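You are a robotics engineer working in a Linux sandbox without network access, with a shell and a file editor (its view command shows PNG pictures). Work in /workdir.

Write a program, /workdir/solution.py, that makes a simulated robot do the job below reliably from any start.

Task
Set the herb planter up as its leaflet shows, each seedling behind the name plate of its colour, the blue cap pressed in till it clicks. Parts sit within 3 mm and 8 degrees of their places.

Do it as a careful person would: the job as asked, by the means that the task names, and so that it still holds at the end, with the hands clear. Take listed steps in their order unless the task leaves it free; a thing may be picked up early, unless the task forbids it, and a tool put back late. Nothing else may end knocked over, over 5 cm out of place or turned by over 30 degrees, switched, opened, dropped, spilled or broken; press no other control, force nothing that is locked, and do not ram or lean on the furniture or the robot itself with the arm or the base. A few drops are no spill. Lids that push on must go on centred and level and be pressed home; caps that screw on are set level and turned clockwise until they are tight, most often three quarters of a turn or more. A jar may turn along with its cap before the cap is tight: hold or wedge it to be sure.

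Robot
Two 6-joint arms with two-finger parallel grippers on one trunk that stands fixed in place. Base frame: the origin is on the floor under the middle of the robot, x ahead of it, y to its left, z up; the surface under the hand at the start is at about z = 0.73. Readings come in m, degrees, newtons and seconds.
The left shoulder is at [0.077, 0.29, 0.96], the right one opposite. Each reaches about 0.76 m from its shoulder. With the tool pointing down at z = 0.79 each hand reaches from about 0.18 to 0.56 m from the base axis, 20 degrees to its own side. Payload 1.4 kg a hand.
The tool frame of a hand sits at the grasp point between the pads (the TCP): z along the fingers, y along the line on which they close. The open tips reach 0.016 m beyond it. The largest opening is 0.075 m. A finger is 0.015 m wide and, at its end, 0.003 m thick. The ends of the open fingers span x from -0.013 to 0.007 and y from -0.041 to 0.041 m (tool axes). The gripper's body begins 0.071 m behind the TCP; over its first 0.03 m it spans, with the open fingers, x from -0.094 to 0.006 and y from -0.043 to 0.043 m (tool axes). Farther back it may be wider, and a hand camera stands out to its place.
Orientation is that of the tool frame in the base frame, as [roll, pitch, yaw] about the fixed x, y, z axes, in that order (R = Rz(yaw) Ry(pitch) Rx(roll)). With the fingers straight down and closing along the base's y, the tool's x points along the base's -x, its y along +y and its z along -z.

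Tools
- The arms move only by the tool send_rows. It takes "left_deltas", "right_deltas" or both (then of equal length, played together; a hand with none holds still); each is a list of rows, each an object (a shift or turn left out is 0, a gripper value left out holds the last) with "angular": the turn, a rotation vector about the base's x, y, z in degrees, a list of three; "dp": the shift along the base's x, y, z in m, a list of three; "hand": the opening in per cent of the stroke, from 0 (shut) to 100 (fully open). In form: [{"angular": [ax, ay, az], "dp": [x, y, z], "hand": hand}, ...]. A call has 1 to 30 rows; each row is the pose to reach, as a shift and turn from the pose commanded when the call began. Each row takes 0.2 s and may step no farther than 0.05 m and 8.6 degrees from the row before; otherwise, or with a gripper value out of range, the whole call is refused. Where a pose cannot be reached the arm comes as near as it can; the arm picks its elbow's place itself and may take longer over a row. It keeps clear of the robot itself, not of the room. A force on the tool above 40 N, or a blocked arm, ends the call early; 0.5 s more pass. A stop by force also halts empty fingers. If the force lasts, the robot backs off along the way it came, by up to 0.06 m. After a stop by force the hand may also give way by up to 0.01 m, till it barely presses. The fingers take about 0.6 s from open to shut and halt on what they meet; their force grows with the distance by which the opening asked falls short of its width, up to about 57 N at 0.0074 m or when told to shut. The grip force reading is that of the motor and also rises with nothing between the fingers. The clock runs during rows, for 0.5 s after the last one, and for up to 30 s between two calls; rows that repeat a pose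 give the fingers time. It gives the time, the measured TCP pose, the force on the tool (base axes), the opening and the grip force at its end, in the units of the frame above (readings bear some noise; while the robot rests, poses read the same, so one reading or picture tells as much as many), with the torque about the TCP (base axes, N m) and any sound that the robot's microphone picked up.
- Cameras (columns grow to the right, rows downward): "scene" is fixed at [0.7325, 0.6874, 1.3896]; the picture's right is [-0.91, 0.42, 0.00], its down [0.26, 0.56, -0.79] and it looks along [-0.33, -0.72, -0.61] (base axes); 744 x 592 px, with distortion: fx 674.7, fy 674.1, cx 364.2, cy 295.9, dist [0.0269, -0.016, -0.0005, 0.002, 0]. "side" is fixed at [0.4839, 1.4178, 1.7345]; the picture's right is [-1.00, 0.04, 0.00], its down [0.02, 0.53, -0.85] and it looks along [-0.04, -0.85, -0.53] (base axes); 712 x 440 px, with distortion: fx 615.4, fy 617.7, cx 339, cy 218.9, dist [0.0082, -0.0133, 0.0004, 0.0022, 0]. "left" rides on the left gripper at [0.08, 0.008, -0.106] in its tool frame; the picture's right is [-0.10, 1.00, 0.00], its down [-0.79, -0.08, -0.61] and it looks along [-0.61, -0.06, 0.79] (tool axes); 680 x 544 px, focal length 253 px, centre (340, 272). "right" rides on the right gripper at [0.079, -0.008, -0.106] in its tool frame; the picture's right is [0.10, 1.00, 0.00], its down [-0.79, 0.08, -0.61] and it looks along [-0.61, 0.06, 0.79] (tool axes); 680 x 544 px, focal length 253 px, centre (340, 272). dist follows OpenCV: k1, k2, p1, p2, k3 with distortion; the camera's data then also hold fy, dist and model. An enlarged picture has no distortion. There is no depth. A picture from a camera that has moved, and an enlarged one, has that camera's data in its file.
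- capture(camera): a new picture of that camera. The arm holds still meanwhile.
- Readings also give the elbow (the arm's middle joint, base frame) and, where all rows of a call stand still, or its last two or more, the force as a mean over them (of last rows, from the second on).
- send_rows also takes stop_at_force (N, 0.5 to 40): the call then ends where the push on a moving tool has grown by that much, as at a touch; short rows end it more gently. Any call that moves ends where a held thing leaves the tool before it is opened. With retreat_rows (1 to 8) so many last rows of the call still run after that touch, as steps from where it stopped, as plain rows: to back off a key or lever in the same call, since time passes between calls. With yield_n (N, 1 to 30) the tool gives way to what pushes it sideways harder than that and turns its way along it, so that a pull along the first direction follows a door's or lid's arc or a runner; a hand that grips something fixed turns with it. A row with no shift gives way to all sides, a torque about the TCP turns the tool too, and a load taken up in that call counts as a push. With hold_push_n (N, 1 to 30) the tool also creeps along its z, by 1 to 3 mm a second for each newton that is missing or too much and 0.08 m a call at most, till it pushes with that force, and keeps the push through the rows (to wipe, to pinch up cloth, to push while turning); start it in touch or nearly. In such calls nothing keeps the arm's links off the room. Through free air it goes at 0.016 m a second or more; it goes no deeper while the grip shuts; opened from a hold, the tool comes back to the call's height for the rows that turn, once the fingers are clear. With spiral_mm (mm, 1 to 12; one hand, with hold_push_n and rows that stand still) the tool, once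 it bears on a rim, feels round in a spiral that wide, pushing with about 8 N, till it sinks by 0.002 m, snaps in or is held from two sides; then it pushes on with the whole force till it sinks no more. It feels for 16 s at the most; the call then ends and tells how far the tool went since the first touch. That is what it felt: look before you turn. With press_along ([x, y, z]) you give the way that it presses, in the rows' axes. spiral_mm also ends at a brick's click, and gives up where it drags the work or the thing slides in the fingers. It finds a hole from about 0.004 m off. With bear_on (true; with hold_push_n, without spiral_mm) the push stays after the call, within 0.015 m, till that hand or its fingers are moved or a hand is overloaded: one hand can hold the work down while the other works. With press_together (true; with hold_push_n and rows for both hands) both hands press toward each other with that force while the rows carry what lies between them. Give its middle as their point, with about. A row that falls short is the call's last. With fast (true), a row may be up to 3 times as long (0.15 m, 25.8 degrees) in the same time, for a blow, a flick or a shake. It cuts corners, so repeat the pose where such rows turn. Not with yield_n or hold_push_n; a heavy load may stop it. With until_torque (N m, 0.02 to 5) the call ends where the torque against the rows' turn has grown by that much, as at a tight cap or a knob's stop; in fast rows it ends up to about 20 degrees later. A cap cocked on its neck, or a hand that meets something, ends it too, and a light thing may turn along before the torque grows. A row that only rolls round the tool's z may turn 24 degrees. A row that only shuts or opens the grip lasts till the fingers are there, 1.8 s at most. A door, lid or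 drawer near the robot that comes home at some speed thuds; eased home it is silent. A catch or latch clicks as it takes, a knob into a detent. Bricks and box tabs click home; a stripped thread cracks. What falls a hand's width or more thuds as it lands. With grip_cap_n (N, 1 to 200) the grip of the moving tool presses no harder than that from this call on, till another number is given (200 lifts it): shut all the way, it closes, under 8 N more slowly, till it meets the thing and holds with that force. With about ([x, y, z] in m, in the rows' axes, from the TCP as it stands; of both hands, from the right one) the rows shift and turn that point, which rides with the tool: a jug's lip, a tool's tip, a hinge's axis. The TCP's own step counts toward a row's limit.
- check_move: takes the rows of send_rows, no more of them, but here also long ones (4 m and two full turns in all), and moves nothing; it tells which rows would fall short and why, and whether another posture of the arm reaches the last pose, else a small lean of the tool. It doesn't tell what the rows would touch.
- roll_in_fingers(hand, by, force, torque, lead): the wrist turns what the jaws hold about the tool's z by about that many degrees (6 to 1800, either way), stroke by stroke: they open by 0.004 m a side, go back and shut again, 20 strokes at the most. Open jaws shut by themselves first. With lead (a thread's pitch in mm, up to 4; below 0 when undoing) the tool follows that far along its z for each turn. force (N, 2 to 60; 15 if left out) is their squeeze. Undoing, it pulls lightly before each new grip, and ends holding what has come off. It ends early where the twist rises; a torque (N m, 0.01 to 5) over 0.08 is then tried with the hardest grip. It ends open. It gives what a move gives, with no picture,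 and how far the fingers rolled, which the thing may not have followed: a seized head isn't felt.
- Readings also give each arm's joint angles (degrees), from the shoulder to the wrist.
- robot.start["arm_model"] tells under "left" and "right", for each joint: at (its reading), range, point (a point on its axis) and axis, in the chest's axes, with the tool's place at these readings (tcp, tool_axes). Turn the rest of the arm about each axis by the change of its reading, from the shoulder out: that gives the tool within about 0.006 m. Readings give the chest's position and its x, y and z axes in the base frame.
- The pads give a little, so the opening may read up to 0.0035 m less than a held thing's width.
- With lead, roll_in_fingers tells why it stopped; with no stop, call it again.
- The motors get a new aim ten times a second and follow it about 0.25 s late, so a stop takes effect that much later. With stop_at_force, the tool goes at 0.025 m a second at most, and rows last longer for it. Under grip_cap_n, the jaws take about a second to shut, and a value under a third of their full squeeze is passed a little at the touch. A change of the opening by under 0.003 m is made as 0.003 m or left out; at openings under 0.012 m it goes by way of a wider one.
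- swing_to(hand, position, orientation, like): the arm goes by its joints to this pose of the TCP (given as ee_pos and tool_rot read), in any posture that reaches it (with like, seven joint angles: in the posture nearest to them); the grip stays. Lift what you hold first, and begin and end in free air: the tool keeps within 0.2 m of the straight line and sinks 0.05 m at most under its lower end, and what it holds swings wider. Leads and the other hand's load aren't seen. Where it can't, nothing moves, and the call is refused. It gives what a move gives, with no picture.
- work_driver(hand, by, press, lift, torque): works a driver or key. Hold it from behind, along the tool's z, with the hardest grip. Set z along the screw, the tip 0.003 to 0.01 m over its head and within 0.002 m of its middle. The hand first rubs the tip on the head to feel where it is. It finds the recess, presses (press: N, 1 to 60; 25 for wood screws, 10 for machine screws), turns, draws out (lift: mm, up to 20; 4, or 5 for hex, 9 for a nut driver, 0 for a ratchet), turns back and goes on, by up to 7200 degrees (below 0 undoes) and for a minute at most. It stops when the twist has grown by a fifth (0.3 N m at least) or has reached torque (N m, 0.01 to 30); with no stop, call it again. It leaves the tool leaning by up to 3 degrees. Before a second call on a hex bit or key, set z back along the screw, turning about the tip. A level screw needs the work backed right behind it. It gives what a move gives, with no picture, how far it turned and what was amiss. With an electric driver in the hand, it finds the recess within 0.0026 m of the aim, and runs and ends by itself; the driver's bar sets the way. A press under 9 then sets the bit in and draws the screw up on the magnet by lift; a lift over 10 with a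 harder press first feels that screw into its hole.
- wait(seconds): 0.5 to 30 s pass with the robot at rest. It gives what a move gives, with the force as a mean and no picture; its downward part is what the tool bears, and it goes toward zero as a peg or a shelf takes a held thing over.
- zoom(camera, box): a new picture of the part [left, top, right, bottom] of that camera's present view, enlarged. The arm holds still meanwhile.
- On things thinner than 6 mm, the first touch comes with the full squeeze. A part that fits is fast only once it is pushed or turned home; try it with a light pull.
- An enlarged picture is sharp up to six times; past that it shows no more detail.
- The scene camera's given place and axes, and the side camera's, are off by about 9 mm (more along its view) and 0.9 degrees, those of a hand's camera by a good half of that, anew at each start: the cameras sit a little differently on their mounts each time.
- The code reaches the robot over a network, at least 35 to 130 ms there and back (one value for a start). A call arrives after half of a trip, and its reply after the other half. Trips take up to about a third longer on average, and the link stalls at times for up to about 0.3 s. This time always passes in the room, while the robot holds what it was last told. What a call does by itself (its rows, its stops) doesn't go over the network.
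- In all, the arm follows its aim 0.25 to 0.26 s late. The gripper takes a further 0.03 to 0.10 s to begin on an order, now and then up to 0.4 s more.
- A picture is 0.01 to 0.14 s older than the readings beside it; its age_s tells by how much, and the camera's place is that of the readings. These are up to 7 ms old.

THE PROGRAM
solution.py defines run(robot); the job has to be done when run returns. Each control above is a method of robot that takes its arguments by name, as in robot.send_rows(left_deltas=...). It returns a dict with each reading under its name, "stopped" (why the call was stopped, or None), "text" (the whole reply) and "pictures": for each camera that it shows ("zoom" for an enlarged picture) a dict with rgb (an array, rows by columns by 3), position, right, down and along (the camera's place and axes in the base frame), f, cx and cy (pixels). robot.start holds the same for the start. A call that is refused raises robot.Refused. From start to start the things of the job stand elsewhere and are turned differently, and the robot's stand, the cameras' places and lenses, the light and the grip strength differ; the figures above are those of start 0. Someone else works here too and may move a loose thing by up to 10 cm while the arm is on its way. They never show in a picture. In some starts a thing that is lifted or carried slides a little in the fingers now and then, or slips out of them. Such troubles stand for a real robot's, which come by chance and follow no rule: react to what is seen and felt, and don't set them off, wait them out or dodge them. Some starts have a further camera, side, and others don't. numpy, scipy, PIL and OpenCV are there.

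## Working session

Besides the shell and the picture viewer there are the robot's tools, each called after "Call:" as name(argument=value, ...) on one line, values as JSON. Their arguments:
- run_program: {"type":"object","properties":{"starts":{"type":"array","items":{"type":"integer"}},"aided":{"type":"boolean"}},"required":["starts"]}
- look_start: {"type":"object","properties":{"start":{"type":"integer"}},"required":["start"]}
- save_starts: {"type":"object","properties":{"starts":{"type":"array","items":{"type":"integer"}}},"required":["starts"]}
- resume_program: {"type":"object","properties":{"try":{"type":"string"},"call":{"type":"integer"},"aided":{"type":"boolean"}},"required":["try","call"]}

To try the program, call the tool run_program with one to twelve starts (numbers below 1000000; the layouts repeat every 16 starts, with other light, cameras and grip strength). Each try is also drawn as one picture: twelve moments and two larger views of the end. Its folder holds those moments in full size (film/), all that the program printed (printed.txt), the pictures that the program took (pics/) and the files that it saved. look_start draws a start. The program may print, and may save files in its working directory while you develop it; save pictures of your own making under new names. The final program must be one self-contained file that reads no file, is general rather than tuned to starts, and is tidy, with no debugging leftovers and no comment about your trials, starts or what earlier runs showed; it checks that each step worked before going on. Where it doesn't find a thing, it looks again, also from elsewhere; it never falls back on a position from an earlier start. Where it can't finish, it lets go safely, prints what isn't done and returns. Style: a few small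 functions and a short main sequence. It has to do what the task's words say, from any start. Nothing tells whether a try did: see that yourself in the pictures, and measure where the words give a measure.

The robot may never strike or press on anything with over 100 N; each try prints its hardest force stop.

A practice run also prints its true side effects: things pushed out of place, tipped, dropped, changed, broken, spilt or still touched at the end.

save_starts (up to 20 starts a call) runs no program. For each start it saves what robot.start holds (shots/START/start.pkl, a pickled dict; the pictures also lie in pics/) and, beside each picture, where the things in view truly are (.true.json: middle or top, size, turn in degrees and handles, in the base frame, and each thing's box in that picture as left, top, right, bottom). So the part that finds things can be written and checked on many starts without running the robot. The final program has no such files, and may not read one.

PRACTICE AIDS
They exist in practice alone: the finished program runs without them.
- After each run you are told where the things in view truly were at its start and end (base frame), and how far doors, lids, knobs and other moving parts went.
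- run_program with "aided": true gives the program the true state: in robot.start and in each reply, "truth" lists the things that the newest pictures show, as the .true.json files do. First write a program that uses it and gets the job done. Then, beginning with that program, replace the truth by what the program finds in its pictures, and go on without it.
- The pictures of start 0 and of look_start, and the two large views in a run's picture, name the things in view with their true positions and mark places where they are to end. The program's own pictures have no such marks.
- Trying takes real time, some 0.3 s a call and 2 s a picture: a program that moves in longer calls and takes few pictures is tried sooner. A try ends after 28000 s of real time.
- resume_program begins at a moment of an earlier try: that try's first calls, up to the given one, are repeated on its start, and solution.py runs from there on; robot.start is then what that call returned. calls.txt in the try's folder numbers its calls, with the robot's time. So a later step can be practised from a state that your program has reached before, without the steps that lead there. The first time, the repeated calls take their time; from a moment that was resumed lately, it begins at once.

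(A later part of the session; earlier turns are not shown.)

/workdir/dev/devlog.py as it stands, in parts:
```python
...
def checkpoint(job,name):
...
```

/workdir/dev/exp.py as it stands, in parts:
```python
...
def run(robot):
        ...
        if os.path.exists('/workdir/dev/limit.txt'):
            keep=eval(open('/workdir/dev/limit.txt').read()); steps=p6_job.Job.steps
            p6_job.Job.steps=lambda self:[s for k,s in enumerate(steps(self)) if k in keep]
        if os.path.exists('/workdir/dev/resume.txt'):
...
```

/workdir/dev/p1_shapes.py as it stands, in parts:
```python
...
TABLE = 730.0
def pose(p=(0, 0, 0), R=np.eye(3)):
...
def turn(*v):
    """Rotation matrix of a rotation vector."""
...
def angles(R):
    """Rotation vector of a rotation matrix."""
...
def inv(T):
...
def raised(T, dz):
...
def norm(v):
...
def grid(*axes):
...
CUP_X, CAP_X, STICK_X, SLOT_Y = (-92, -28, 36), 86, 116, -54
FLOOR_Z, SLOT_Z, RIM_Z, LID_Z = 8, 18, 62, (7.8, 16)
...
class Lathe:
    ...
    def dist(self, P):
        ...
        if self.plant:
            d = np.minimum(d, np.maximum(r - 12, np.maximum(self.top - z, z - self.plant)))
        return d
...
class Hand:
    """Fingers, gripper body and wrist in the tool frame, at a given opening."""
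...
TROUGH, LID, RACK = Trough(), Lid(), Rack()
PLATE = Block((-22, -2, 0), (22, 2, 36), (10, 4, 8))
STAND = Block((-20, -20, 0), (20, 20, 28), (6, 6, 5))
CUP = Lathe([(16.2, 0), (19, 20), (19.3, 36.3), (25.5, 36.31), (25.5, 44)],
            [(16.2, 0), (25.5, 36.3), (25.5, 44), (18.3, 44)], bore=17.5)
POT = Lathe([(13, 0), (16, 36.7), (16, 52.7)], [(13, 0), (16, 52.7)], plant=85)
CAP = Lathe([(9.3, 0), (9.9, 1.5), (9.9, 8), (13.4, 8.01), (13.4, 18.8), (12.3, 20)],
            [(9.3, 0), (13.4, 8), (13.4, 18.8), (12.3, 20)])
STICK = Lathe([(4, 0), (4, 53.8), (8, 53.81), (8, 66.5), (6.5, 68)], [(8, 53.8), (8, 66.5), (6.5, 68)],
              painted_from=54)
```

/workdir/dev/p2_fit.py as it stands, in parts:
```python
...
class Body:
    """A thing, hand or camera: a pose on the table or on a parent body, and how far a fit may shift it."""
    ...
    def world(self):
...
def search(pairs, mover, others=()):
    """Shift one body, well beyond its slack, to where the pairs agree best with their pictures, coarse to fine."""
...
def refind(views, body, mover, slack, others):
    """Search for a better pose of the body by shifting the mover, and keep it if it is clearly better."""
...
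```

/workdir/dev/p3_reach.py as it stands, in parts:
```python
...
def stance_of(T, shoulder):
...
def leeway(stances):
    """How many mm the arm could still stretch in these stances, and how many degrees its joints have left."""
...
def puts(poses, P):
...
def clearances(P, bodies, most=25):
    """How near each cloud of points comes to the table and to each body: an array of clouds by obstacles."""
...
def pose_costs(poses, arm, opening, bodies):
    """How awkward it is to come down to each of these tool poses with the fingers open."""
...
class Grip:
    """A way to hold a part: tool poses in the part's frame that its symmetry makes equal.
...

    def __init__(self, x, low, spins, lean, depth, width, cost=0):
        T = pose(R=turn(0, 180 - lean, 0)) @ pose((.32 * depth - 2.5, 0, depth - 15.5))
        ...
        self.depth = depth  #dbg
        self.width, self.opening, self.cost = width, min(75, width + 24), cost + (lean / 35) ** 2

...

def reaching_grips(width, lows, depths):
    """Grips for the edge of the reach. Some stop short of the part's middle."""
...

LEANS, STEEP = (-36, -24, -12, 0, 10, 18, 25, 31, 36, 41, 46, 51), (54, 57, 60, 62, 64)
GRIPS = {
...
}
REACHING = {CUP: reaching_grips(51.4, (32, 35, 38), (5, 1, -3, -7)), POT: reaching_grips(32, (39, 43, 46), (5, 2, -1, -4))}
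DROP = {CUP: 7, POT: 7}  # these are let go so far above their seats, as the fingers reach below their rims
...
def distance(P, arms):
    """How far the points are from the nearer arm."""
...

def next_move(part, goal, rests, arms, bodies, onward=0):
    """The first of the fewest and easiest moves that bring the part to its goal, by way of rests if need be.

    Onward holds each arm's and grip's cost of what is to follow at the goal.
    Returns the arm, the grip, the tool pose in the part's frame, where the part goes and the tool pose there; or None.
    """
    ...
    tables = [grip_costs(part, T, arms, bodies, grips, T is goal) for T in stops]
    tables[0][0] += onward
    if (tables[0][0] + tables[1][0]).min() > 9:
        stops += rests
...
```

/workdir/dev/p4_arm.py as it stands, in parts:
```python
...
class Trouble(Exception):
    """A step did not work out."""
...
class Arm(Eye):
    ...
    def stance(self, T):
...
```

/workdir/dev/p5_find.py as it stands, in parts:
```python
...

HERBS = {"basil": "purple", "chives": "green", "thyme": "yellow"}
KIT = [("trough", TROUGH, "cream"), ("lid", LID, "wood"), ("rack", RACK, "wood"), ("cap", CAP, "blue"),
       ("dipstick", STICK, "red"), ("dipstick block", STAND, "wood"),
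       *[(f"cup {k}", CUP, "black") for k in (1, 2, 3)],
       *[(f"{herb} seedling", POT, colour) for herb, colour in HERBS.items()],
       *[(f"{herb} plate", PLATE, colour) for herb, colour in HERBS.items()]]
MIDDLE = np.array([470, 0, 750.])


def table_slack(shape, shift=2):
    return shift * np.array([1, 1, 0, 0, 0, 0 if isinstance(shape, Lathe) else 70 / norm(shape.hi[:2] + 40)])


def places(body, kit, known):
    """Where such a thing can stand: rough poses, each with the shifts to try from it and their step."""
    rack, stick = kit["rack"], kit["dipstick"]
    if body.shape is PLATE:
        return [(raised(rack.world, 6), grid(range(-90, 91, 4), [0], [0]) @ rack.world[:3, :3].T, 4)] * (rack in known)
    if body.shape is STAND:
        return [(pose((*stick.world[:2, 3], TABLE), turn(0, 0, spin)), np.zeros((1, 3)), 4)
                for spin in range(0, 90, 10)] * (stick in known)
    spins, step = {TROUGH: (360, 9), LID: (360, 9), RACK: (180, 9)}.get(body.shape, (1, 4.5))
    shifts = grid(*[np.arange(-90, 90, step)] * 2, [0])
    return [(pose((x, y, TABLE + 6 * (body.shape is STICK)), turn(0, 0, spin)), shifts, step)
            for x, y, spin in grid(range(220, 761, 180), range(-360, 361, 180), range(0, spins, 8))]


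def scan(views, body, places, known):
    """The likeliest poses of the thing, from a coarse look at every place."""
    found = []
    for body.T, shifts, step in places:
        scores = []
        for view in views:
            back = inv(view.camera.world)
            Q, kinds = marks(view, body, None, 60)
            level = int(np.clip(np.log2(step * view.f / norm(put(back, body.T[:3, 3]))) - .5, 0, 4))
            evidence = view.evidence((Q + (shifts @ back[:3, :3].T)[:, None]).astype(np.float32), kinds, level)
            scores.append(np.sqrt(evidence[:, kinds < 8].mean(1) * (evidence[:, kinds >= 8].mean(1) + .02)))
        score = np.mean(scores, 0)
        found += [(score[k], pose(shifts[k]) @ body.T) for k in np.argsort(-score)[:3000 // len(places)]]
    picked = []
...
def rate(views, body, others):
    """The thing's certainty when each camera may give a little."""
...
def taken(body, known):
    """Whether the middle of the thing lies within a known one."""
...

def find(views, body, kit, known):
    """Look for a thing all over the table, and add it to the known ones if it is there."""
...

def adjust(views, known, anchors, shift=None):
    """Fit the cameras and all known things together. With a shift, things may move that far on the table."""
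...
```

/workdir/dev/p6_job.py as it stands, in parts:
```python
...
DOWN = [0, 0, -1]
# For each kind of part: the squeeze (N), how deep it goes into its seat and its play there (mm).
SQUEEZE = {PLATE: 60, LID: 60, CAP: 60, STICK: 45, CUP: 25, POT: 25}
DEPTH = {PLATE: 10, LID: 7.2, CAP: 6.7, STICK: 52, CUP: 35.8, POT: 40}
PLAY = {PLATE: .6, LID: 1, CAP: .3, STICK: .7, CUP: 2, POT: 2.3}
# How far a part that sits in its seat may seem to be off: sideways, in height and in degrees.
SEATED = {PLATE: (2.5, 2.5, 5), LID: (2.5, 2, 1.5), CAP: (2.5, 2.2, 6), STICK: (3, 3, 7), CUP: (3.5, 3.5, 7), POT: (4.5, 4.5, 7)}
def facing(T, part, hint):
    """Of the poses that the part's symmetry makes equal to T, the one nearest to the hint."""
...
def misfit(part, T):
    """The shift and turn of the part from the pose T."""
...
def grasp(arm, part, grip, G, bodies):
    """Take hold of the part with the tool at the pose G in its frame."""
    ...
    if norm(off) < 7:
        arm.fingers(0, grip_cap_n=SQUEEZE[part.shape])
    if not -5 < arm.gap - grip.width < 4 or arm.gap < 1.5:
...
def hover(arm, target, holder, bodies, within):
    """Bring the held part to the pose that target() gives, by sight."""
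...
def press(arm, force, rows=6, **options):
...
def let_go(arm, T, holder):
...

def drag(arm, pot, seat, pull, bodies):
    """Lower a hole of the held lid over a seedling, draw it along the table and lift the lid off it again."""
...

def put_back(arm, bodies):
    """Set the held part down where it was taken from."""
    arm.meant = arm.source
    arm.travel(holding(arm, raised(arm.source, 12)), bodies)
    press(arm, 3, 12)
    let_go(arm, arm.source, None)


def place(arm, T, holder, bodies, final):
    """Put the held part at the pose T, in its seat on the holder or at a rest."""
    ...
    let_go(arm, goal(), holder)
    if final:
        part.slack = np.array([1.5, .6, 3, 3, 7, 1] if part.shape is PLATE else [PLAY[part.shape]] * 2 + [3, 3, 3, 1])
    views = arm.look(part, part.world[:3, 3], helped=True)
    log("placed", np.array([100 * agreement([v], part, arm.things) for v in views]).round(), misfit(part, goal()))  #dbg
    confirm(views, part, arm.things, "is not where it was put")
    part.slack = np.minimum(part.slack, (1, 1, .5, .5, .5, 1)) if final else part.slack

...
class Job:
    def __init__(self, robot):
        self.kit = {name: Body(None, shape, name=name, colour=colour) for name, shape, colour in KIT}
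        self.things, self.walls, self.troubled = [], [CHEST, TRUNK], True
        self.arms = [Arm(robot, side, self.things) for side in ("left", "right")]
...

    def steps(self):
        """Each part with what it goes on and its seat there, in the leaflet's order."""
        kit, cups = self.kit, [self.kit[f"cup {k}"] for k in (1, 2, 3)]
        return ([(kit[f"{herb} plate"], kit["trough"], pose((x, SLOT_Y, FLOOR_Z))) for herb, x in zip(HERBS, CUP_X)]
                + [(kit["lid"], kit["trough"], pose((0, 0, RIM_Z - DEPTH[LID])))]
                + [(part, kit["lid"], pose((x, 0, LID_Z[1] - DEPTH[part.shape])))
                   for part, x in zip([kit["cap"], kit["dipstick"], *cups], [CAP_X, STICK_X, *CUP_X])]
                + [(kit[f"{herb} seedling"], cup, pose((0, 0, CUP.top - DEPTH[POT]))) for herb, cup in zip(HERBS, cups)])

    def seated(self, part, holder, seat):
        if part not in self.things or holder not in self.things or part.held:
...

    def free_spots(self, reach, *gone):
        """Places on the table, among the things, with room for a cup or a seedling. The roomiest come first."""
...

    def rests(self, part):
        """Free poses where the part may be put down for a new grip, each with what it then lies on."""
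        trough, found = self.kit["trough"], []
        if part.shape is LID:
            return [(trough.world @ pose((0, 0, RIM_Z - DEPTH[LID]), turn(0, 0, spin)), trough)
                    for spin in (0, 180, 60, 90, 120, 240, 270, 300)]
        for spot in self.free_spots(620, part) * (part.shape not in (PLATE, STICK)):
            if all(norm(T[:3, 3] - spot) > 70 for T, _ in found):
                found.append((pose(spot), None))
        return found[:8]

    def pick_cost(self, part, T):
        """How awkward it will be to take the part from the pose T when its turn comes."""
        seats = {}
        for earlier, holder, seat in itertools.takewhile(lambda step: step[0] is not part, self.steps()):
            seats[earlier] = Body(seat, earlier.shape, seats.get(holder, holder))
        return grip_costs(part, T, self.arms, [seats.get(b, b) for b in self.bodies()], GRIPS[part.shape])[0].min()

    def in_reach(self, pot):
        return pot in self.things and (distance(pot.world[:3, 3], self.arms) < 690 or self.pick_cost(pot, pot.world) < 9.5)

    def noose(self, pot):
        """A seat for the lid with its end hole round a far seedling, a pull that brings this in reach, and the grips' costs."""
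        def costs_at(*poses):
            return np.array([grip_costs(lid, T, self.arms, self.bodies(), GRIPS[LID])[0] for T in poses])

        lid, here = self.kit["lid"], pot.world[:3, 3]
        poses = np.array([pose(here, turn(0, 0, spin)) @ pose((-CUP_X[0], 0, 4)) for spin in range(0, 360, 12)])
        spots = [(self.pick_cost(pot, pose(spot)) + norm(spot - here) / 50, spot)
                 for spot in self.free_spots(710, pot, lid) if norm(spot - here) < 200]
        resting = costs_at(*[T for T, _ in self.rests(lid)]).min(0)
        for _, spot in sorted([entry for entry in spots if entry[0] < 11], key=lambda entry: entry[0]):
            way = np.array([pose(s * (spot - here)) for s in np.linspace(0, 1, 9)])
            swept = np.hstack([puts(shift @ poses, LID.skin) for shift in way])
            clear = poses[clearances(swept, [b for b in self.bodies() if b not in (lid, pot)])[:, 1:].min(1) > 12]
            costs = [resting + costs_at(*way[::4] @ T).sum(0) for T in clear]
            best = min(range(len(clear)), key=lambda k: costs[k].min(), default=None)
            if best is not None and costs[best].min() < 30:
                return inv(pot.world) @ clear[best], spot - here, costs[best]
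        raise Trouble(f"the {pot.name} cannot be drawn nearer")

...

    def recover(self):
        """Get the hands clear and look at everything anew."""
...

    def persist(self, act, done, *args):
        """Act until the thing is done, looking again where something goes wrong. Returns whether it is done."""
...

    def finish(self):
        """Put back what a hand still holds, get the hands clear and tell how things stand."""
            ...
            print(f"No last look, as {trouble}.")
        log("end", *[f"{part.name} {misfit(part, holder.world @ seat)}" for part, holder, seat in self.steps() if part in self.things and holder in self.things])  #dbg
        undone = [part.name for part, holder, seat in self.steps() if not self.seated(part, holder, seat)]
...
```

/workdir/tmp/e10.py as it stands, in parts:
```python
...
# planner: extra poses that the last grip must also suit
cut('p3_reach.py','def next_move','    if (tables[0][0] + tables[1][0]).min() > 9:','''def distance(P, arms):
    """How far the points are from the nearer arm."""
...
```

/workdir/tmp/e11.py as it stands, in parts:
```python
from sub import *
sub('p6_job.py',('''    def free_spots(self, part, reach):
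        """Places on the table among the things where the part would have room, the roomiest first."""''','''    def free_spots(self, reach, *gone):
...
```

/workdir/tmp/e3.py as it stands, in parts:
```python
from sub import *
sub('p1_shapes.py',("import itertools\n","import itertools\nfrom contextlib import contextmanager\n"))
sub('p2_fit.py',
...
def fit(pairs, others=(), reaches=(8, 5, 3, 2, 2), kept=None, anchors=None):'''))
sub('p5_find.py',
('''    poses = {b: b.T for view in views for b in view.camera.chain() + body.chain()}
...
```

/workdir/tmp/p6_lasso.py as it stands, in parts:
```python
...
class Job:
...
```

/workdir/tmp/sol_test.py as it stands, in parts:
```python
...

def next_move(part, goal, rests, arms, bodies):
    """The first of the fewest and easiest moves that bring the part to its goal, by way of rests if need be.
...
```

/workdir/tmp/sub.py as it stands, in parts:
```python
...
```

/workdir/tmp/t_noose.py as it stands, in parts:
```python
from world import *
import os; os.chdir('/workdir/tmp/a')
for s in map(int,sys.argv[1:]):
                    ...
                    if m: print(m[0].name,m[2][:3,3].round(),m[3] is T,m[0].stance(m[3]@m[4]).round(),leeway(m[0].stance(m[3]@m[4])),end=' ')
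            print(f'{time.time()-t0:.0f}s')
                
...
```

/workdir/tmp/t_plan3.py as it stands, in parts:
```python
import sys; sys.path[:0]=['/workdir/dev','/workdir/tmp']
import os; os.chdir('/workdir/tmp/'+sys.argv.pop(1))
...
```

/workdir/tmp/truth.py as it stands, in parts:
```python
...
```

```bash
cd /workdir; cat > tmp/findstat.py <<'E'
import glob,re,sys,collections,numpy as np
best=collections.defaultdict(list); second=collections.defaultdict(list)
for f in sorted(glob.glob('runs/02[5-9]_*/log.txt')+glob.glob('runs/03*/log.txt')):
    for l in open(f):
        m=re.match(r'\[(\d+) .*?\] find (.*?) (\d) ([\d.]+) (.*)',l)
        if not m: continue
        n=m[2].split()[-1] if not m[2].startswith('cup') else 'cup'; s=float(m[4])
        if s>.7:
            best[n].append(s)
            if s<.86: print(f[5:-8],l.strip()[:110])
for n in best: print(n,len(best[n]),np.percentile(best[n],[0,10,50]).round(2))
E
python3 tmp/findstat.py | tail -50
```

```text
025_start118 [0 38s] find dipstick 1 0.82 0.82@278,-16 0.30@210,-383 0.51@286,-135 0.55@241,-110 0.30@210,-383 0.47@205,-82
028_start130 [0 47s] find chives plate 4 0.83 0.82@443,173 0.83@442,172 0.24@394,116 0.22@374,94
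028_start144 [0 31s] find dipstick 1 0.76 0.33@196,-396 0.76@281,-29 0.48@211,-433 0.44@351,-237 0.37@776,240 0.39@316,-194
028_start144 [0 31s] find dipstick block 1 0.82 0.82@280,-29 0.40@291,-14 0.61@289,-21
028_start147 [66 689s] find chives seedling 4 0.76 0.60@783,-41 0.49@800,-28 0.76@252,449 0.50@800,-28 0.75@252,450 0.58@78
028_start147 [69 731s] find chives seedling 4 0.72 0.61@783,-42 0.54@800,-28 0.72@251,450 0.63@803,-25 0.72@251,450 0.47@79
028_start147 [86 927s] find chives seedling 4 0.78 0.67@781,-40 0.50@798,-28 0.78@254,451 0.49@799,-27 0.77@255,451 0.70@78
030_start147 [105 1051s] find thyme seedling 4 0.73 0.69@255,318 0.71@612,-171 0.57@632,-186 0.63@253,329 0.71@609,-172 0.7
030_start147 [107 1077s] find thyme seedling 4 0.72 0.67@252,327 0.55@612,-167 0.52@632,-186 0.67@252,327 0.72@255,319 0.68
030_start147 [110 1116s] find thyme seedling 4 0.80 0.49@253,321 0.58@631,-187 0.76@610,-172 0.60@252,330 0.80@608,-173 0.6
030_start147 [113 1151s] find thyme seedling 4 0.80 0.59@632,-185 0.61@253,320 0.79@609,-172 0.62@252,329 0.80@605,-165 0.4
030_start147 [116 1188s] find thyme seedling 4 0.80 0.72@609,-170 0.60@632,-186 0.62@252,329 0.62@252,329 0.80@607,-165 0.8
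030_start147 [118 1212s] find thyme seedling 4 0.76 0.74@251,329 0.52@630,-186 0.61@612,-165 0.70@251,330 0.76@250,330 0.58
030_start147 [123 1275s] find thyme seedling 4 0.71 0.66@609,-173 0.59@251,329 0.53@632,-186 0.61@252,329 0.69@607,-165 0.4
030_start147 [126 1314s] find thyme seedling 4 0.77 0.75@607,-170 0.65@251,329 0.55@632,-186 0.71@606,-165 0.65@251,329 0.4
trough 24 [1.19 1.25 1.36]
lid 24 [0.94 0.97 1.06]
rack 22 [0.88 0.94 1.  ]
cap 22 [0.88 0.95 0.98]
dipstick 22 [0.76 0.86 0.92]
block 22 [0.82 0.98 1.03]
cup 93 [1. 1. 4.]
seedling 79 [0.71 0.8  1.05]
plate 66 [0.83 0.95 1.  ]
```

```bash
cd /workdir; cat > tmp/ed.py <<'E'
import sys; sys.path.insert(0,'/workdir/tmp')
from sub import *
f='p6_job.py'
cut(f,'def drag(','def put_back(','')
cut(f,'def put_back(','def place(','''def put_back(arm, bodies):
    """Set the held part down where it was taken from."""
    arm.meant = arm.source
    hover(arm, lambda: raised(arm.source, 14), None, bodies, 1)
    press(arm, 3, 12)
    let_go(arm, arm.source, None)


''')
cut(f,'    def steps(self):','    def seated(','''    def steps(self):
        """The leaflet's steps. Each lists its parts, with what they go on and their seats there."""
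        kit, cups = self.kit, [self.kit[f"cup {k}"] for k in (1, 2, 3)]
        on_lid = [(part, kit["lid"], pose((x, 0, LID_Z[1] - DEPTH[part.shape])))
                  for part, x in zip([kit["cap"], kit["dipstick"], *cups], [CAP_X, STICK_X, *CUP_X])]
        return [[(kit[f"{herb} plate"], kit["trough"], pose((x, SLOT_Y, FLOOR_Z))) for herb, x in zip(HERBS, CUP_X)],
                [(kit["lid"], kit["trough"], pose((0, 0, RIM_Z - DEPTH[LID])))], on_lid[:1], on_lid[1:2], on_lid[2:],
                [(kit[f"{herb} seedling"], cup, pose((0, 0, CUP.top - DEPTH[POT]))) for herb, cup in zip(HERBS, cups)]]

''')
cut(f,'    def free_spots(','    def recover(','''    def rests(self, part):
        """Free poses where the part may be put down for a new grip, each with what it then lies on."""
        trough, found = self.kit["trough"], []
        if part.shape is LID:
            return [(trough.world @ pose((0, 0, RIM_Z - DEPTH[LID]), turn(0, 0, side * spin)), trough)
                    for side in (1, -1) for spin in (40, 65, 90, 115, 140)]
        hull = cv2.convexHull(np.float32([b.world[:2, 3] for b in self.things]))
        spots = np.array([p for p in grid(range(230, 760, 20), range(-350, 351, 20), [TABLE])
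                          if cv2.pointPolygonTest(hull, tuple(p[:2]), True) > -10 and distance(p, self.arms) < 620])
        others = [b for b in self.things if b is not part]
        room = clearances(spots[:, None] + grid([0], [0], (10, 40)), others, 90)[:, 1:].min(1)
        for k in np.argsort(-room) if part.shape not in (PLATE, STICK) else ():
            if room[k] > 48 and all(norm(T[:3, 3] - spots[k]) > 70 for T, _ in found):
                found.append((pose(spots[k]), None))
        return found[:8]

    def take_up(self, part):
        """Pick the part up for the move to its seat, or to a rest from where it can be taken there."""
        goal, rests = facing(part.home, part, part.world), self.rests(part)
        move = next_move(part, goal, [T for T, _ in rests], self.arms, self.bodies())
        if not move:
            raise Trouble(f"the {part.name} is out of reach")
        arm, grip, G, stop, G_end = move
        log(part.name, arm.name, "final" if stop is goal else "rest", "width", grip.width, "depth", grip.depth, arm.stance(part.world @ G), arm.stance(stop @ G_end))  #dbg
        on = part.holder if stop is goal else next(b for T, b in rests if T is stop)
        self.plan = arm, (inv(on.world) if on else np.eye(4)) @ stop @ G_end @ inv(G), on, stop is goal
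        self.park(self.arms[arm is self.arms[0]])
        grasp(arm, part, grip, G, self.bodies(arm))
        arm.move(raised(arm.hand.T, 45))

    def carry(self, part):
        """Move the part to its seat, or a stage nearer to it."""
        for body in (part, part.holder):
            if body not in self.things:
                raise Trouble(f"the {body.name} is not to be seen")
        if not part.held:
            self.take_up(part)
        arm, T, on, final = self.plan
        place(arm, on.world @ T if on else T, on, self.bodies(arm), final)

''')
cut(f,'    def persist(','    def finish(','''    def turn_of(self, part):
        """Within a step, a held part comes first, then those that gave least trouble, and of these the nearest."""
        return not part.held, part.troubles // 2, distance(part.world[:3, 3], self.arms) if part in self.things else np.inf

    def complete(self, step):
        """Seat the parts of one step, looking again where something goes wrong. Returns whether all are seated."""
        part = step[0]
        for _ in range(7 + 3 * len(step)):
            try:
                if self.troubled:
                    self.recover()
                self.troubled = False
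                if all(map(self.seated, step)):
                    break
                part = min((part for part in step if not self.seated(part)), key=self.turn_of)
                checkpoint(self, part.name)  #dbg
                self.carry(part)
            except Trouble as trouble:
                log("TROUBLE", trouble)  #dbg
                print(f"Looking again, as {trouble}.")
                self.troubled, part.troubles = True, part.troubles + 1
        return all(map(self.seated, step))

''')
cut(f,'        log("end"',None,'''        log("end", *[f"{part.name} {misfit(part, part.home)}" for step in self.steps for part in step if part in self.things and part.holder in self.things])  #dbg
        undone = [part.name for step in self.steps for part in step if not self.seated(part)]
        print("Not seen in place: " + ", ".join(undone) + "." if undone else "The planter is set up.")


def run(robot):
    job = Job(robot)
    main(job)  #dbg
def main(job):  #dbg
    for step in job.steps:
        if not job.complete(step):
            break
    job.finish()
''')
cut(f,'    def steps(self):','    def rests(','''    def seated(self, part):
        if part not in self.things or part.holder not in self.things or part.held:
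            return False
        off = misfit(part, part.home)
        return all(np.less((norm(off[:2]), abs(off[2]), norm(off[3:])), SEATED[part.shape]))

''')
sub(f,('''        self.kit = {name: Body(None, shape, name=name, colour=colour) for name, shape, colour in KIT}
''','''        self.kit = new_kit()
        self.steps = [[self.kit[name] for name in step] for step in LEAFLET]
'''),
('''# For each kind of part: the squeeze (N), how deep it goes into its seat and its play there (mm).
SQUEEZE = {PLATE: 60, LID: 60, CAP: 60, STICK: 45, CUP: 25, POT: 25}
DEPTH = {PLATE: 10, LID: 7.2, CAP: 6.7, STICK: 52, CUP: 35.8, POT: 40}
PLAY = {PLATE: .6, LID: 1, CAP: .3, STICK: .7, CUP: 2, POT: 2.3}
''','''SQUEEZE = {PLATE: 60, LID: 60, CAP: 60, STICK: 45, CUP: 15, POT: 15}  # newtons
'''),
('grip_cap_n=SQUEEZE[part.shape])','grip_cap_n=grip.squeeze or SQUEEZE[part.shape])'),
('''    if final:
        part.slack = np.array([1.5, .6, 3, 3, 7, 1] if part.shape is PLATE else [PLAY[part.shape]] * 2 + [3, 3, 3, 1])
''','''    part.slack = seat_slack(part.shape) if final else part.slack
'''),
('part.slack = np.minimum(part.slack, (1, 1, .5, .5, .5, 1)) if final else part.slack','part.slack = np.minimum(part.slack, SETTLED) if final else part.slack'))
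f='p5_find.py'
cut(f,'HERBS = ','def places(','''HERBS = {"basil": "purple", "chives": "green", "thyme": "yellow"}
LEAFLET = [[f"{herb} plate" for herb in HERBS], ["lid"], ["cap"], ["dipstick"], ["cup 1", "cup 2", "cup 3"],
           [f"{herb} seedling" for herb in HERBS]]
# For each kind of part: how deep it goes into its seat and its play there.
DEPTH = {PLATE: 10, LID: 7.2, CAP: 6.7, STICK: 52, CUP: 35.8, POT: 40}
PLAY = {PLATE: .6, LID: 1, CAP: .3, STICK: .7, CUP: 2, POT: 2.3}
SETTLED = np.array([1, 1, .5, .5, .5, 1])  # the slack of a part that has been seen in its seat
MIDDLE = np.array([470, 0, 750.])


class Thing(Body):
    """A thing of the kit. A part has a holder that it goes on, and its seat's mouth there."""

    def __init__(self, name, shape, colour, holder=None, mouth=None):
        super().__init__(None, shape, name=name, colour=colour)
        self.holder, self.seat, self.troubles = holder, holder and raised(pose(mouth), -DEPTH[shape]), 0

    @property
    def home(self):
        return self.holder.world @ self.seat


def new_kit():
    """The things by name, in the order in which they are looked for."""
    trough = Thing("trough", TROUGH, "cream")
    lid = Thing("lid", LID, "wood", trough, (0, 0, RIM_Z))
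    cups = [Thing(f"cup {k + 1}", CUP, "black", lid, (x, 0, LID_Z[1])) for k, x in enumerate(CUP_X)]
    things = [trough, lid, Thing("rack", RACK, "wood"), Thing("cap", CAP, "blue", lid, (CAP_X, 0, LID_Z[1])),
              Thing("dipstick", STICK, "red", lid, (STICK_X, 0, LID_Z[1])), Thing("dipstick block", STAND, "wood"), *cups,
              *[Thing(f"{herb} seedling", POT, HERBS[herb], cup, (0, 0, CUP.top)) for herb, cup in zip(HERBS, cups)],
              *[Thing(f"{herb} plate", PLATE, HERBS[herb], trough, (x, SLOT_Y, SLOT_Z)) for herb, x in zip(HERBS, CUP_X)]]
    return {thing.name: thing for thing in things}


def table_slack(shape, shift=2):
    return shift * np.array([1, 1, 0, 0, 0, 0 if isinstance(shape, Lathe) else 70 / norm(shape.hi[:2] + 40)])


def seat_slack(shape):
    return np.array([1.5, .6, 3, 3, 7, 1] if shape is PLATE else [PLAY[shape]] * 2 + [3, 3, 3, 1])


''')
cut(f,'def find(','def adjust(','''def in_seat(views, part, known):
    """Whether the part shows at its seat. It is then left there, in the pose that fits best."""
    part.T, part.parent, part.slack = part.seat, part.holder, seat_slack(part.shape)
    refind(views, part, part, part.slack, known)
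    part.slack = np.minimum(part.slack, SETTLED)
    log("seat", part.name, rate(views, part, known))  #dbg
    return rate(views, part, known) > .8


def find(views, body, kit, known):
    """Look for a thing at its seat and all over the table, and add it to the known ones if it is there."""
    if body.T is not None and body.holder in known and in_seat(views, body, known):
        return known.append(body)
    best, body.parent = (.84 if body.shape is POT else .7, None), None  # jars can look much like pots
    tried = []  #dbg
    for body.T in scan(views, body, places(body, kit, known), known):
        body.slack = table_slack(body.shape, 6)
        search([(view, body) for view in views], body, known)
        sure = rate(views, body, known)
        tried.append(f"{sure:.2f}@{body.T[0, 3]:.0f},{body.T[1, 3]:.0f}")  #dbg
        if sure > best[0] and not taken(body, known):
            best = sure, body.T
        if best[0] > .9:
            break
    log("find", body.name, len(views), best[0], *tried)  #dbg
    if best[1] is not None:
        body.T, body.slack = best[1], table_slack(body.shape)
        known.append(body)


''')
f='p3_reach.py'
sub(f,('def __init__(self, x, low, spins, lean, depth, width, cost=0):','def __init__(self, x, low, spins, lean, depth, width, cost=0, squeeze=None):'),
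('self.width, self.opening, self.cost = width, min(75, width + 24), cost + (lean / 35) ** 2','self.width, self.opening, self.cost, self.squeeze = width, min(75, width + 24), cost + (lean / 35) ** 2, squeeze'),
('def next_move(part, goal, rests, arms, bodies, onward=0):','def next_move(part, goal, rests, arms, bodies):'),
("    Onward holds each arm's and grip's cost of what is to follow at the goal.\n",''),
('    tables[0][0] += onward\n',''),
("REACHING = {CUP: reaching_grips(51.4, (32, 35, 38), (5, 1, -3, -7)), POT: reaching_grips(32, (39, 43, 46), (5, 2, -1, -4))}",
"""REACHING = {CUP: reaching_grips(51.4, (32, 35, 38), (6, 3, 0, -3)),
            POT: reaching_grips(32, (39, 43), (9, 6)) + reaching_grips(26, (58, 64, 70), (9, 6), 3)}"""))
cut(f,'def reaching_grips(','LEANS, STEEP','''def reaching_grips(width, lows, depths, cost=0):
    """Grips for the edge of the reach. They are light, so that they do not squeeze the part out of the fingertips."""
    return [Grip(0, low, range(0, 360, 6), lean, depth, width, cost + k + (9 - depth) ** 2 / 25, 5)
            for k, low in enumerate(lows) for depth in depths for lean in range(56, 77, 2)]


''')
sub('p1_shapes.py',('np.maximum(r - 12, np.maximum(self.top - z, z - self.plant))','np.maximum(r - 13, np.maximum(self.top - z, z - self.plant))'))
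sub('exp_main.py',("""keep=eval(open('/workdir/dev/limit.txt').read()); steps=p6_job.Job.steps
            p6_job.Job.steps=lambda self:[s for k,s in enumerate(steps(self)) if k in keep]""","""keep=eval(open('/workdir/dev/limit.txt').read())
            p6_job.LEAFLET[:]=[s for k,s in enumerate(p6_job.LEAFLET) if k in keep]"""))
E
python3 tmp/ed.py && cp dev/exp_main.py dev/exp.py; cat tmp/t_plan3.py
```

```text
import sys; sys.path[:0]=['/workdir/dev','/workdir/tmp']
import os; os.chdir('/workdir/tmp/'+sys.argv.pop(1))
from lab import *
from truth import start
class R: pass
for s in map(int,sys.argv[1:]):
    r=R(); r.start=start(s); Arm.calibrate=lambda self:None; job=Job(r); B=truth_things(s)
    if not any(b.shape is TROUGH for b in B):
        import json; B.append(Body(pose({1:(0,0,0)}.get(0,(0,0,0))),TROUGH,name='trough',colour='cream'))
        ref=truth_things(11); j0=[t for t in __import__('truth').truth(11) if 'plum' in t['name']][0]; j1=[t for t in __import__('truth').truth(s) if 'plum' in t['name']][0]
        B[-1].T=pose(1000*(np.array(j1['centre'])-j0['centre']))@[b for b in ref if b.shape is TROUGH][0].T
    for b in job.kit.values():
        c=[x for x in B if x.shape is b.shape and x.colour==b.colour]
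        if c: B.remove(c[0]); b.T=c[0].T; job.things.append(b)
    job.walls.append(job.leaflet()); out=[]
    for a,sg in zip(job.arms,(1,-1)): a.hand.T=pose((335,sg*320,1030),turn(0,0,-45*sg)@turn(0,144,0))
    for part,holder,seat in job.steps():
        txt=''
        for _ in range(4):
            if part not in job.things: txt='?'; break
            m=nearing_move(part,job.arms,job.bodies())
            if m: a,g,G,sh=m; st=a.stance(part.world@G); txt+=f'[near {norm(sh):.0f} p{st[3]:.0f} s{leeway(st)[0]:.0f} c{g.cost:.0f} z{(put(part.world@G,Hand(50).bulk)[:,2].min()-730):.0f}]'; part.T=pose(sh)@part.T; continue
            goal=facing(holder.world@seat,part,part.world); rests=job.rests(part); m=next_move(part,goal,[T for T,_ in rests],job.arms,job.bodies())
            if not m: txt+='NONE'; part.T=goal; break
            a,g,G,stop,Ge=m; st=np.array([a.stance(part.world@G),a.stance(stop@Ge)]); txt+=f'{a.name[0]}{leeway(st)[0].min():.0f}'+(f'(p{st[0,3]:.0f},c{g.cost:.0f},z{(put(part.world@G,Hand(50).bulk)[:,2].min()-730):.0f})' if st[0,3]<125 else ''); part.T=stop@Ge@inv(G)
            if stop is goal: break
        out.append(txt)
    print(s,' '.join(out),flush=True)
```

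```bash
cd /workdir; cat > tmp/t_lay.py <<'E'
from world import *
for s in range(16):
    job=world(s); T=job.kit['trough'].world
    f=lambda b:(lambda U:f'{U[0,3]:.0f},{U[1,3]:.0f}'+('' if isinstance(b.shape,Lathe) else f'@{angles(U)[2]:.0f}'))(inv(T)@b.world) if b in job.things else '?'
    print(s,f'T {T[0,3]:.0f},{T[1,3]:.0f}@{angles(T)[2]:.0f} |',*[f(job.kit[n]) for n in ('lid','rack','cap','dipstick','cup 1','cup 2','cup 3','basil seedling','chives seedling','thyme seedling')])
E
cd tmp; python3 t_lay.py
```

```text
0 T 474,-36@-135 | 8,103@176 -27,-165@-3 238,-126 123,-148 -190,-85 -288,-42 -210,127 188,-1 208,125 205,-63
1 T 495,14@-45 | 115,155@179 -58,-133@-12 186,-162 110,-107 -248,-132 -237,-35 -166,118 183,8 233,88 177,-71
2 T 474,-36@-135 | 21,125@-15 -50,-160@3 182,-171 115,-166 -192,-6 -317,41 -252,115 184,16 255,29 249,-34
3 T 530,50@-45 | -33,108@-1 -11,-153@0 86,-100 146,-158 -239,-93 -270,105 90,206 244,14 240,76 184,-72
4 T 530,-22@-45 | 29,107@7 -84,-152@13 191,-161 117,-161 -269,-138 -250,-61 -216,36 180,9 252,28 248,-39
5 T 566,-57@-45 | -194,84@-91 -19,-141@4 228,-149 140,-168 -213,-135 -280,-13 -273,151 196,-3 187,124 192,-64
6 T 474,-36@-135 | -1,110@0 -28,-131@-1 217,-170 141,-147 -7,185 -220,26 -231,141 190,21 180,176 234,-73
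7 T 460,10@-90 | 72,186@179 -59,-136@9 251,-78 106,-161 -200,15 -293,34 -166,109 229,32 170,117 180,-58
8 T 460,-90@-90 | -197,162@8 -86,-140@11 200,-156 104,-166 -216,-40 -231,55 84,161 210,-11 168,112 200,-65
9 T 460,50@-45 | -185,114@-168 -85,-141@-12 207,-150 118,-150 -257,-119 -199,-28 33,131 129,95 203,46 231,-55
10 T 530,50@-45 | 57,144@180 -37,-138@-17 237,-148 122,-110 -260,-114 -186,-32 -265,76 243,0 187,79 177,-44
11 T 495,85@-45 | -34,154@-166 -14,-140@-16 216,-131 137,-141 -247,-161 -304,-59 -240,23 199,-4 231,77 218,-66
12 T 460,50@-45 | -143,153@163 -76,-162@-7 171,-136 108,-111 -243,-126 -310,38 -197,-10 121,97 212,14 191,-49
13 T 474,-36@-135 | 3,160@171 -49,-124@-2 233,-89 151,-134 -273,-96 -260,52 -232,154 238,16 185,35 180,-39
14 T 530,49@-45 | -9,151@-154 -55,-165@5 230,-159 151,-162 -306,-64 -214,-82 -281,95 188,20 190,84 179,-54
15 T 474,-36@-135 | -49,120@-9 -25,-132@9 232,-120 129,-134 -201,-106 -269,-83 -293,130 228,11 190,68 181,-63
```

```bash
cd /workdir; python3 - <<'E'
import sys; sys.path.insert(0,'/workdir/tmp')
from sub import *
sub('p5_find.py',('''    return [(pose((x, y, TABLE + 6 * (body.shape is STICK)), turn(0, 0, spin)), shifts, step)
            for x, y, spin in grid(range(220, 761, 180), range(-360, 361, 180), range(0, spins, 8))]''',
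'''    middles = list(grid(range(220, 761, 180), range(-360, 361, 180), [TABLE + 6 * (body.shape is STICK)]))
    middles += [body.home[:3, 3]] if body.shape is LID and body.T is not None and body.holder in known else []
    return [(pose(middle, turn(0, 0, spin)), shifts, step) for middle in middles for spin in range(0, spins, 8)]'''))
E
cat > tmp/t_plan5.py <<'E'
from world import *
import p3_reach
os.chdir('/workdir/tmp/'+sys.argv.pop(1))
W=[world(s) for s in range(16)]
rel=[{n:inv(j.kit['trough'].world)@b.world for n,b in j.kit.items() if b in j.things} for j in W]
def random_world(seed):
    rng=np.random.default_rng(seed); job=world(0)
    while True:
        T=pose((*rng.normal(0,12,2),0))@W[rng.integers(16)].kit['trough'].world
        for names in (['trough'],['lid'],['cup 1'],['cup 2'],['cup 3'],['cap'],['dipstick','dipstick block'],['rack','basil plate','chives plate','thyme plate'],['basil seedling'],['chives seedling'],['thyme seedling']):
            while True:
                r=rel[rng.integers(16)]
                if all(n in r for n in names): break
            J=pose((*rng.normal(0,8*(names[0]!='trough'),2),0))
            for n in names: job.kit[n].T=T@J@r[n]
        B=list(job.kit.values()); job.things[:]=B
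        ok=all(min(norm(b.world[:3,3]+(0,0,b.shape.hi[2]/2)-(77,y,960)) for y in (-290,290))<760 and b.world[0,3]>205 for b in B)
        loose=[b for b in B if b.shape not in (PLATE,STICK)]
        ok=ok and all(clearances(put(b.world,b.shape.skin)[None],[c for c in loose if c is not b],40)[0,1:].min()>22 for b in loose if b.shape is not TROUGH)
        if ok: break
    job.walls[2:]=[job.leaflet()]
    return job
for s in map(int,sys.argv[1:]):
    job=world(s) if s<16 else random_world(s); out=[]; t0=time.time()
    for step in job.steps:
        todo=[p for p in step if p in job.things]
        while todo:
            part=min(todo,key=job.turn_of); txt=''; todo.remove(part); d=distance(part.world[:3,3],job.arms)
            for _ in range(4):
                goal=facing(part.home,part,part.world); rests=job.rests(part); m=next_move(part,goal,[T for T,_ in rests],job.arms,job.bodies())
                if not m: txt+=f'NONE({part.name} {part.world[:2,3].round()})'; part.T=goal; break
                a,g,G,stop,Ge=m; st=stance_of(np.array([part.world@G,stop@Ge]),a.shoulder)
                c=[pose_costs((T@X)[None],a,o,[b for b in job.bodies() if b is not part])[0] for T,X,o in ((part.world,G,g.opening),(raised(stop,7*(part.shape in DROP)),Ge,g.width+12))]
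                txt+=a.name[0]+(f'[c{c[0]:.0f},{c[1]:.0f}]' if max(c)>7 else '')+(f'({d:.0f} w{g.width:.0f} d{g.depth} p{st[0,3]:.0f} s{leeway(st)[0][0]:.0f} z{(put(part.world@G,Hand(50).bulk)[:,2].min()-730):.0f})' if d>700 and stop is goal and len(txt)<1 or g.squeeze else ''); part.T=stop@Ge@inv(G)
                if stop is goal: break
            out.append(txt)
        out.append('|')
    print(s,' '.join(out),f'{time.time()-t0:.0f}s',flush=True)
E
cd tmp; export OMP_NUM_THREADS=1; (python3 t_plan5.py a 0 1 2 3 4 5 6 7 > r1.txt 2>&1 &) ; python3 t_plan5.py b 8 9 10 11 12 13 14 15 > r2.txt 2>&1; sleep 20; cat r1.txt r2.txt
```

```text
0 l r l | r | r | r | l l l(708 w51 d6 p121 s18 z18) | r l r | 5s
1 l l l | ll | r | r | l l l | r r r | 8s
2 l r l | r | r | r | l l l(714 w51 d6 p120 s16 z18) | r r l | 5s
3 l l l | l | r | l | l l l | r r r(731 w32 d6 p116 s9 z11) | 4s
4 r r r | l | r | r | l l l | r r r | 4s
5 r r r | l | r | r | r l l | r r r[c14,0](753 w26 d6 p107 s-1 z14) | 3s
6 l r l | r | r | r | r l l(730 w51 d6 p116 s9 z10) | r l r | 4s
7 l r l | rr | r | r | l l l | r r r | 9s
8 r r r | l | r | r | l l r | r r r | 4s
9 l l l | l | r | l | l l l | r l r | 4s
10 l l l | ll | r | l | l l l | r r r(712 w32 d9 p121 s13 z26) | 8s
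11 l l l | l | r | l | l l l | r r r(709 w32 d9 p120 s19 z22) | 4s
12 l l l | l | r | l | l l l | r r l | 4s
13 l r l | rr | r | r | l l l(742 w51 d3 p114 s4 z4) | l r r | 9s
14 l l l | ll | r | l | l l l | r r r(717 w26 d9 p119 s13 z35) | 7s
15 r l l | r | r | r | l l l[c7,1](746 w51 d0 p114 s3 z4) | l r r | 5s
```

```bash
cd /workdir/tmp; cat > t_l5.py <<'E'
from world import *
os.chdir('/workdir/tmp/a')
job=world(5)
for step in job.steps:
    for p in step:
        if 'chives seed' not in p.name: p.T=p.home
part=job.kit['chives seedling']; arm=job.arms[1]
for low in (58,64,70,74):
  for lean in (72,74,76,78,80):
    g=Grip(0,low,range(0,360,2),lean,6,26); P=part.world@g.poses; st=stance_of(P,arm.shoulder); s=leeway(st)[0]; k=s.argmax()
    B=[b for b in job.bodies() if b is not part]
    room=clearances(puts(P[k:k+1],Hand(50).bulk),B)[0]
    c=pose_costs(P,arm,50,job.bodies())
    print(low,lean,st[k].round(),s[k].round(1),leeway(st[k]+(0,-2,50,0,0,0)),'table',room[0].round(),'other',room[1:].min().round(),B[room[1:].argmin()].name,c.min().round(1),st[c.argmin()][4].round())
E
python3 t_l5.py
```

```text
58 72 [ 15. 599. -67. 108.  -1.  -0.] 5.7 (np.float64(9.629263456281194), np.float64(69.10960680916823)) table 7.0 other -2.0 lid 1011.2 -13.0
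58 74 [ 15. 595. -73. 106.  -1.  -0.] 9.0 (np.float64(13.69218972423954), np.float64(69.09508530417035)) table 2.0 other -4.0 trough 1017.1 -25.0
58 76 [ 15. 592. -78. 104.  -1.  -0.] 11.8 (np.float64(17.345765091267253), np.float64(69.08180805077636)) table -4.0 other -3.0 trough 1012.9 -25.0
58 78 [ 15. 589. -84. 102.  -1.  -0.] 14.2 (np.float64(20.575856458409135), np.float64(67.40336750889664)) table -9.0 other -4.0 lid 1010.3 -26.0
58 80 [ 15. 587. -90. 100.  -1.  -0.] 16.1 (np.float64(23.369582931617515), np.float64(63.30836199409063)) table -14.0 other -4.0 trough 1009.3 -26.0
64 72 [ 15. 599. -61. 108.  -1.  -0.] 6.2 (np.float64(9.527620871266208), np.float64(69.10960680916823)) table 13.0 other -1.0 trough 19.9 -22.0
64 74 [ 15. 595. -67. 106.  -1.  -0.] 9.6 (np.float64(13.685475033560465), np.float64(69.09508530417035)) table 8.0 other -1.0 trough 17.8 -25.0
64 76 [ 15. 592. -72. 104.  -1.  -0.] 12.5 (np.float64(17.43722252367843), np.float64(69.08180805077636)) table 2.0 other -4.0 trough 14.6 -25.0
64 78 [ 15. 589. -78. 102.  -1.  -0.] 15.0 (np.float64(20.768434631911816), np.float64(68.01844184622624)) table -3.0 other -4.0 trough 1008.8 -26.0
64 80 [ 15. 587. -84. 100.  -1.  -0.] 17.0 (np.float64(23.66589851440625), np.float64(63.89215221888263)) table -8.0 other -5.0 trough 1007.2 -26.0
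70 72 [ 15. 599. -55. 108.  -1.  -0.] 6.6 (np.float64(9.35498007590644), np.float64(69.10960680916823)) table 19.0 other -2.0 lid 19.5 -22.0
70 74 [ 15. 595. -61. 106.  -1.  -0.] 10.1 (np.float64(13.607141025173746), np.float64(69.09508530417035)) table 14.0 other -1.0 trough 13.9 -23.0
70 76 [ 15. 592. -66. 104.  -1.  -0.] 13.1 (np.float64(17.456524579682366), np.float64(69.08180805077636)) table 8.0 other -1.0 trough 12.4 -25.0
70 78 [ 15. 589. -72. 102.  -1.  -0.] 15.7 (np.float64(20.888415494498247), np.float64(68.66360690097872)) table 3.0 other -5.0 trough 10.7 -26.0
70 80 [ 15. 587. -78. 100.  -1.  -0.] 17.8 (np.float64(23.889277308234227), np.float64(64.50494180385326)) table -2.0 other -5.0 trough 1006.0 -26.0
74 72 [ 15. 599. -51. 108.  -1.  -0.] 6.9 (np.float64(9.200477344074045), np.float64(69.10960680916823)) table 23.0 other -1.0 trough 19.4 -22.0
74 74 [ 15. 595. -57. 106.  -1.  -0.] 10.4 (np.float64(13.515145114419283), np.float64(69.09508530417035)) table 18.0 other -3.0 lid 13.6 -23.0
74 76 [ 15. 592. -62. 104.  -1.  -0.] 13.5 (np.float64(17.42930087235186), np.float64(69.08180805077636)) table 12.0 other -1.0 trough 10.1 -23.0
74 78 [ 15. 589. -68. 102.  -1.  -0.] 16.1 (np.float64(20.928043533964285), np.float64(69.06982400660219)) table 7.0 other -1.0 trough 9.4 -26.0
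74 80 [ 15. 587. -74. 100.  -1.  -0.] 18.3 (np.float64(23.997625702760274), np.float64(64.92930066453522)) table 2.0 other -4.0 trough 1005.7 -26.0
```

```bash
cd /workdir; python3 - <<'E'
import sys; sys.path.insert(0,'/workdir/tmp')
from sub import *
sub('p3_reach.py',('''    return [Grip(0, low, range(0, 360, 6), lean, depth, width, cost + k + (9 - depth) ** 2 / 25, 5)
            for k, low in enumerate(lows) for depth in depths for lean in range(56, 77, 2)]''',
'''    return [Grip(0, low, range(0, 360, 3), lean, depth, width, cost + k / 2 + (9 - depth) ** 2 / 25, 5)
            for k, low in enumerate(lows) for depth in depths for lean in range(56, 81, 2)]'''),
('reaching_grips(26, (58, 64, 70), (9, 6), 3)','reaching_grips(26, (58, 66, 73), (9, 6), 5)'))
E
cd tmp; export OMP_NUM_THREADS=1; (python3 t_plan5.py a 3 5 13 14 15 `seq 100 119` > r1.txt 2>&1 &) ; python3 t_plan5.py b `seq 120 144` > r2.txt 2>&1; sleep 20; cat r1.txt r2.txt
```

```text
3 l l l | l | r | l | l l l | r r r(731 w32 d6 p116 s9 z15) | 4s
5 r r r | l | r | r | r l l | r r r[c10,0](753 w26 d6 p105 s2 z11) | 4s
13 l r l | rr | r | r | l l l(742 w51 d3 p114 s5 z4) | l r r | 10s
14 l l l | ll | r | l | l l l | r r r(717 w32 d9 p120 s9 z26) | 9s
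15 r l l | r | r | r | l l l[c7,1](746 w51 d0 p114 s3 z4) | l r r | 6s
100 l l r | lr | r | r | l l l | r r r | 9s
101 r r r | ll | r | r | l l l | r r r | 8s
102 r r r | r | r | r | r l l | r r r | 4s
103 l r l | ll | r | r | l l l | r r r | 11s
104 l l l | ll | r | l | l l l | r r r(738 w26 d9 p110 s14 z21) | 9s
105 l l l | rr | r | r | r l l | r l r | 10s
106 l l l | ll | r | l | l l l | r r r(727 w32 d6 p117 s8 z15) | 9s
107 l l l | ll | r | l | l l l | r r r(738 w26 d9 p110 s13 z21) | 9s
108 l l l | l | r | l | l l l | r r l(743 w26 d9 p110 s9 z21) | 5s
109 l l l | l | r | l | l l l | r l l(717 w32 d9 p118 s16 z16) | 5s
110 l l l | l | r | l | l l l | r r r | 4s
111 l l l | rr | r | r | l l l | r l r | 9s
112 r l l | ll | r | l | l l l | r r l(737 w32 d6 p114 s8 z9) | 10s
113 l l l | ll | r | l | l l l | r r r | 10s
114 l l l | l | r | l | l l l | r r l(720 w32 d9 p118 s12 z16) | 5s
115 l l l | l | r | l | l l l | r r r | 4s
116 l l l | l | r | l | l l l | r l r(718 w32 d6 p121 s8 z26) | 5s
117 l l l | r | r | r | l l l(735 w51 d6 p114 s9 z4) | r r l | 7s
118 l l l | ll | r | l | l l l | r r r(729 w32 d9 p116 s9 z15) | 10s
119 l l l | ll | r | l | l l l | r r l | 10s
120 l l l | l | r | l | l l l | r r l | 4s
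121 l r l | l | r | r | l l l | r r r | 4s
122 l r l | rr | r | r | l l l | r r r | 9s
123 l l l | l | r | l | l l l | r r r(736 w26 d6 p113 s10 z18) | 5s
124 l l l | ll | r | l | l l l | r r r(704 w32 d9 p122 s14 z22) | 11s
125 l l l | ll | r | l | l l l | r r r(733 w26 d9 p113 s11 z26) | 8s
126 l l l | ll | r | l | l l l | r r r | 8s
127 l r l | r | r | r | l l l | r r r | 5s
128 l l l | ll | r | l | l l l | r r r(717 w32 d9 p118 s16 z16) | 10s
129 l l l | l | r | l | l l l | r r r(726 w32 d6 p118 s9 z16) | 5s
130 r r r | l | r | r | l l l | r r r | 4s
131 l r l | r | r | r | l l l | r l r | 4s
132 l l l | rr | r | r | l l l | r l r | 10s
133 l r l | l | r | r | l l l | r r r | 4s
134 l l l | r | r | r | l r l | r l r | 4s
135 r l l | l | r | l | l l l | r r r | 4s
136 l l l | r | r | r | l l l(734 w51 d6 p116 s6 z10) | r l r | 5s
137 r l l | rr | r | r | l l l(722 w51 d6 p118 s12 z15) | r l r | 11s
138 r r r | lr | r | r | l r r | r r r(716 w32 d9 p118 s17 z16) | 8s
139 r r l | r | r | r | l l r | r r l | 4s
140 l r l | r | r | r | l l l | r r r | 4s
141 l l l | r | l | r | l l l(708 w51 d6 p120 s22 z18) | r r l | 5s
142 r l l | rr | r | r | r l l | r r r | 9s
143 l l l | ll | r | l | l l l | r r l | 9s
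144 l l l | lr | r | r | l l l | r r r | 11s
```

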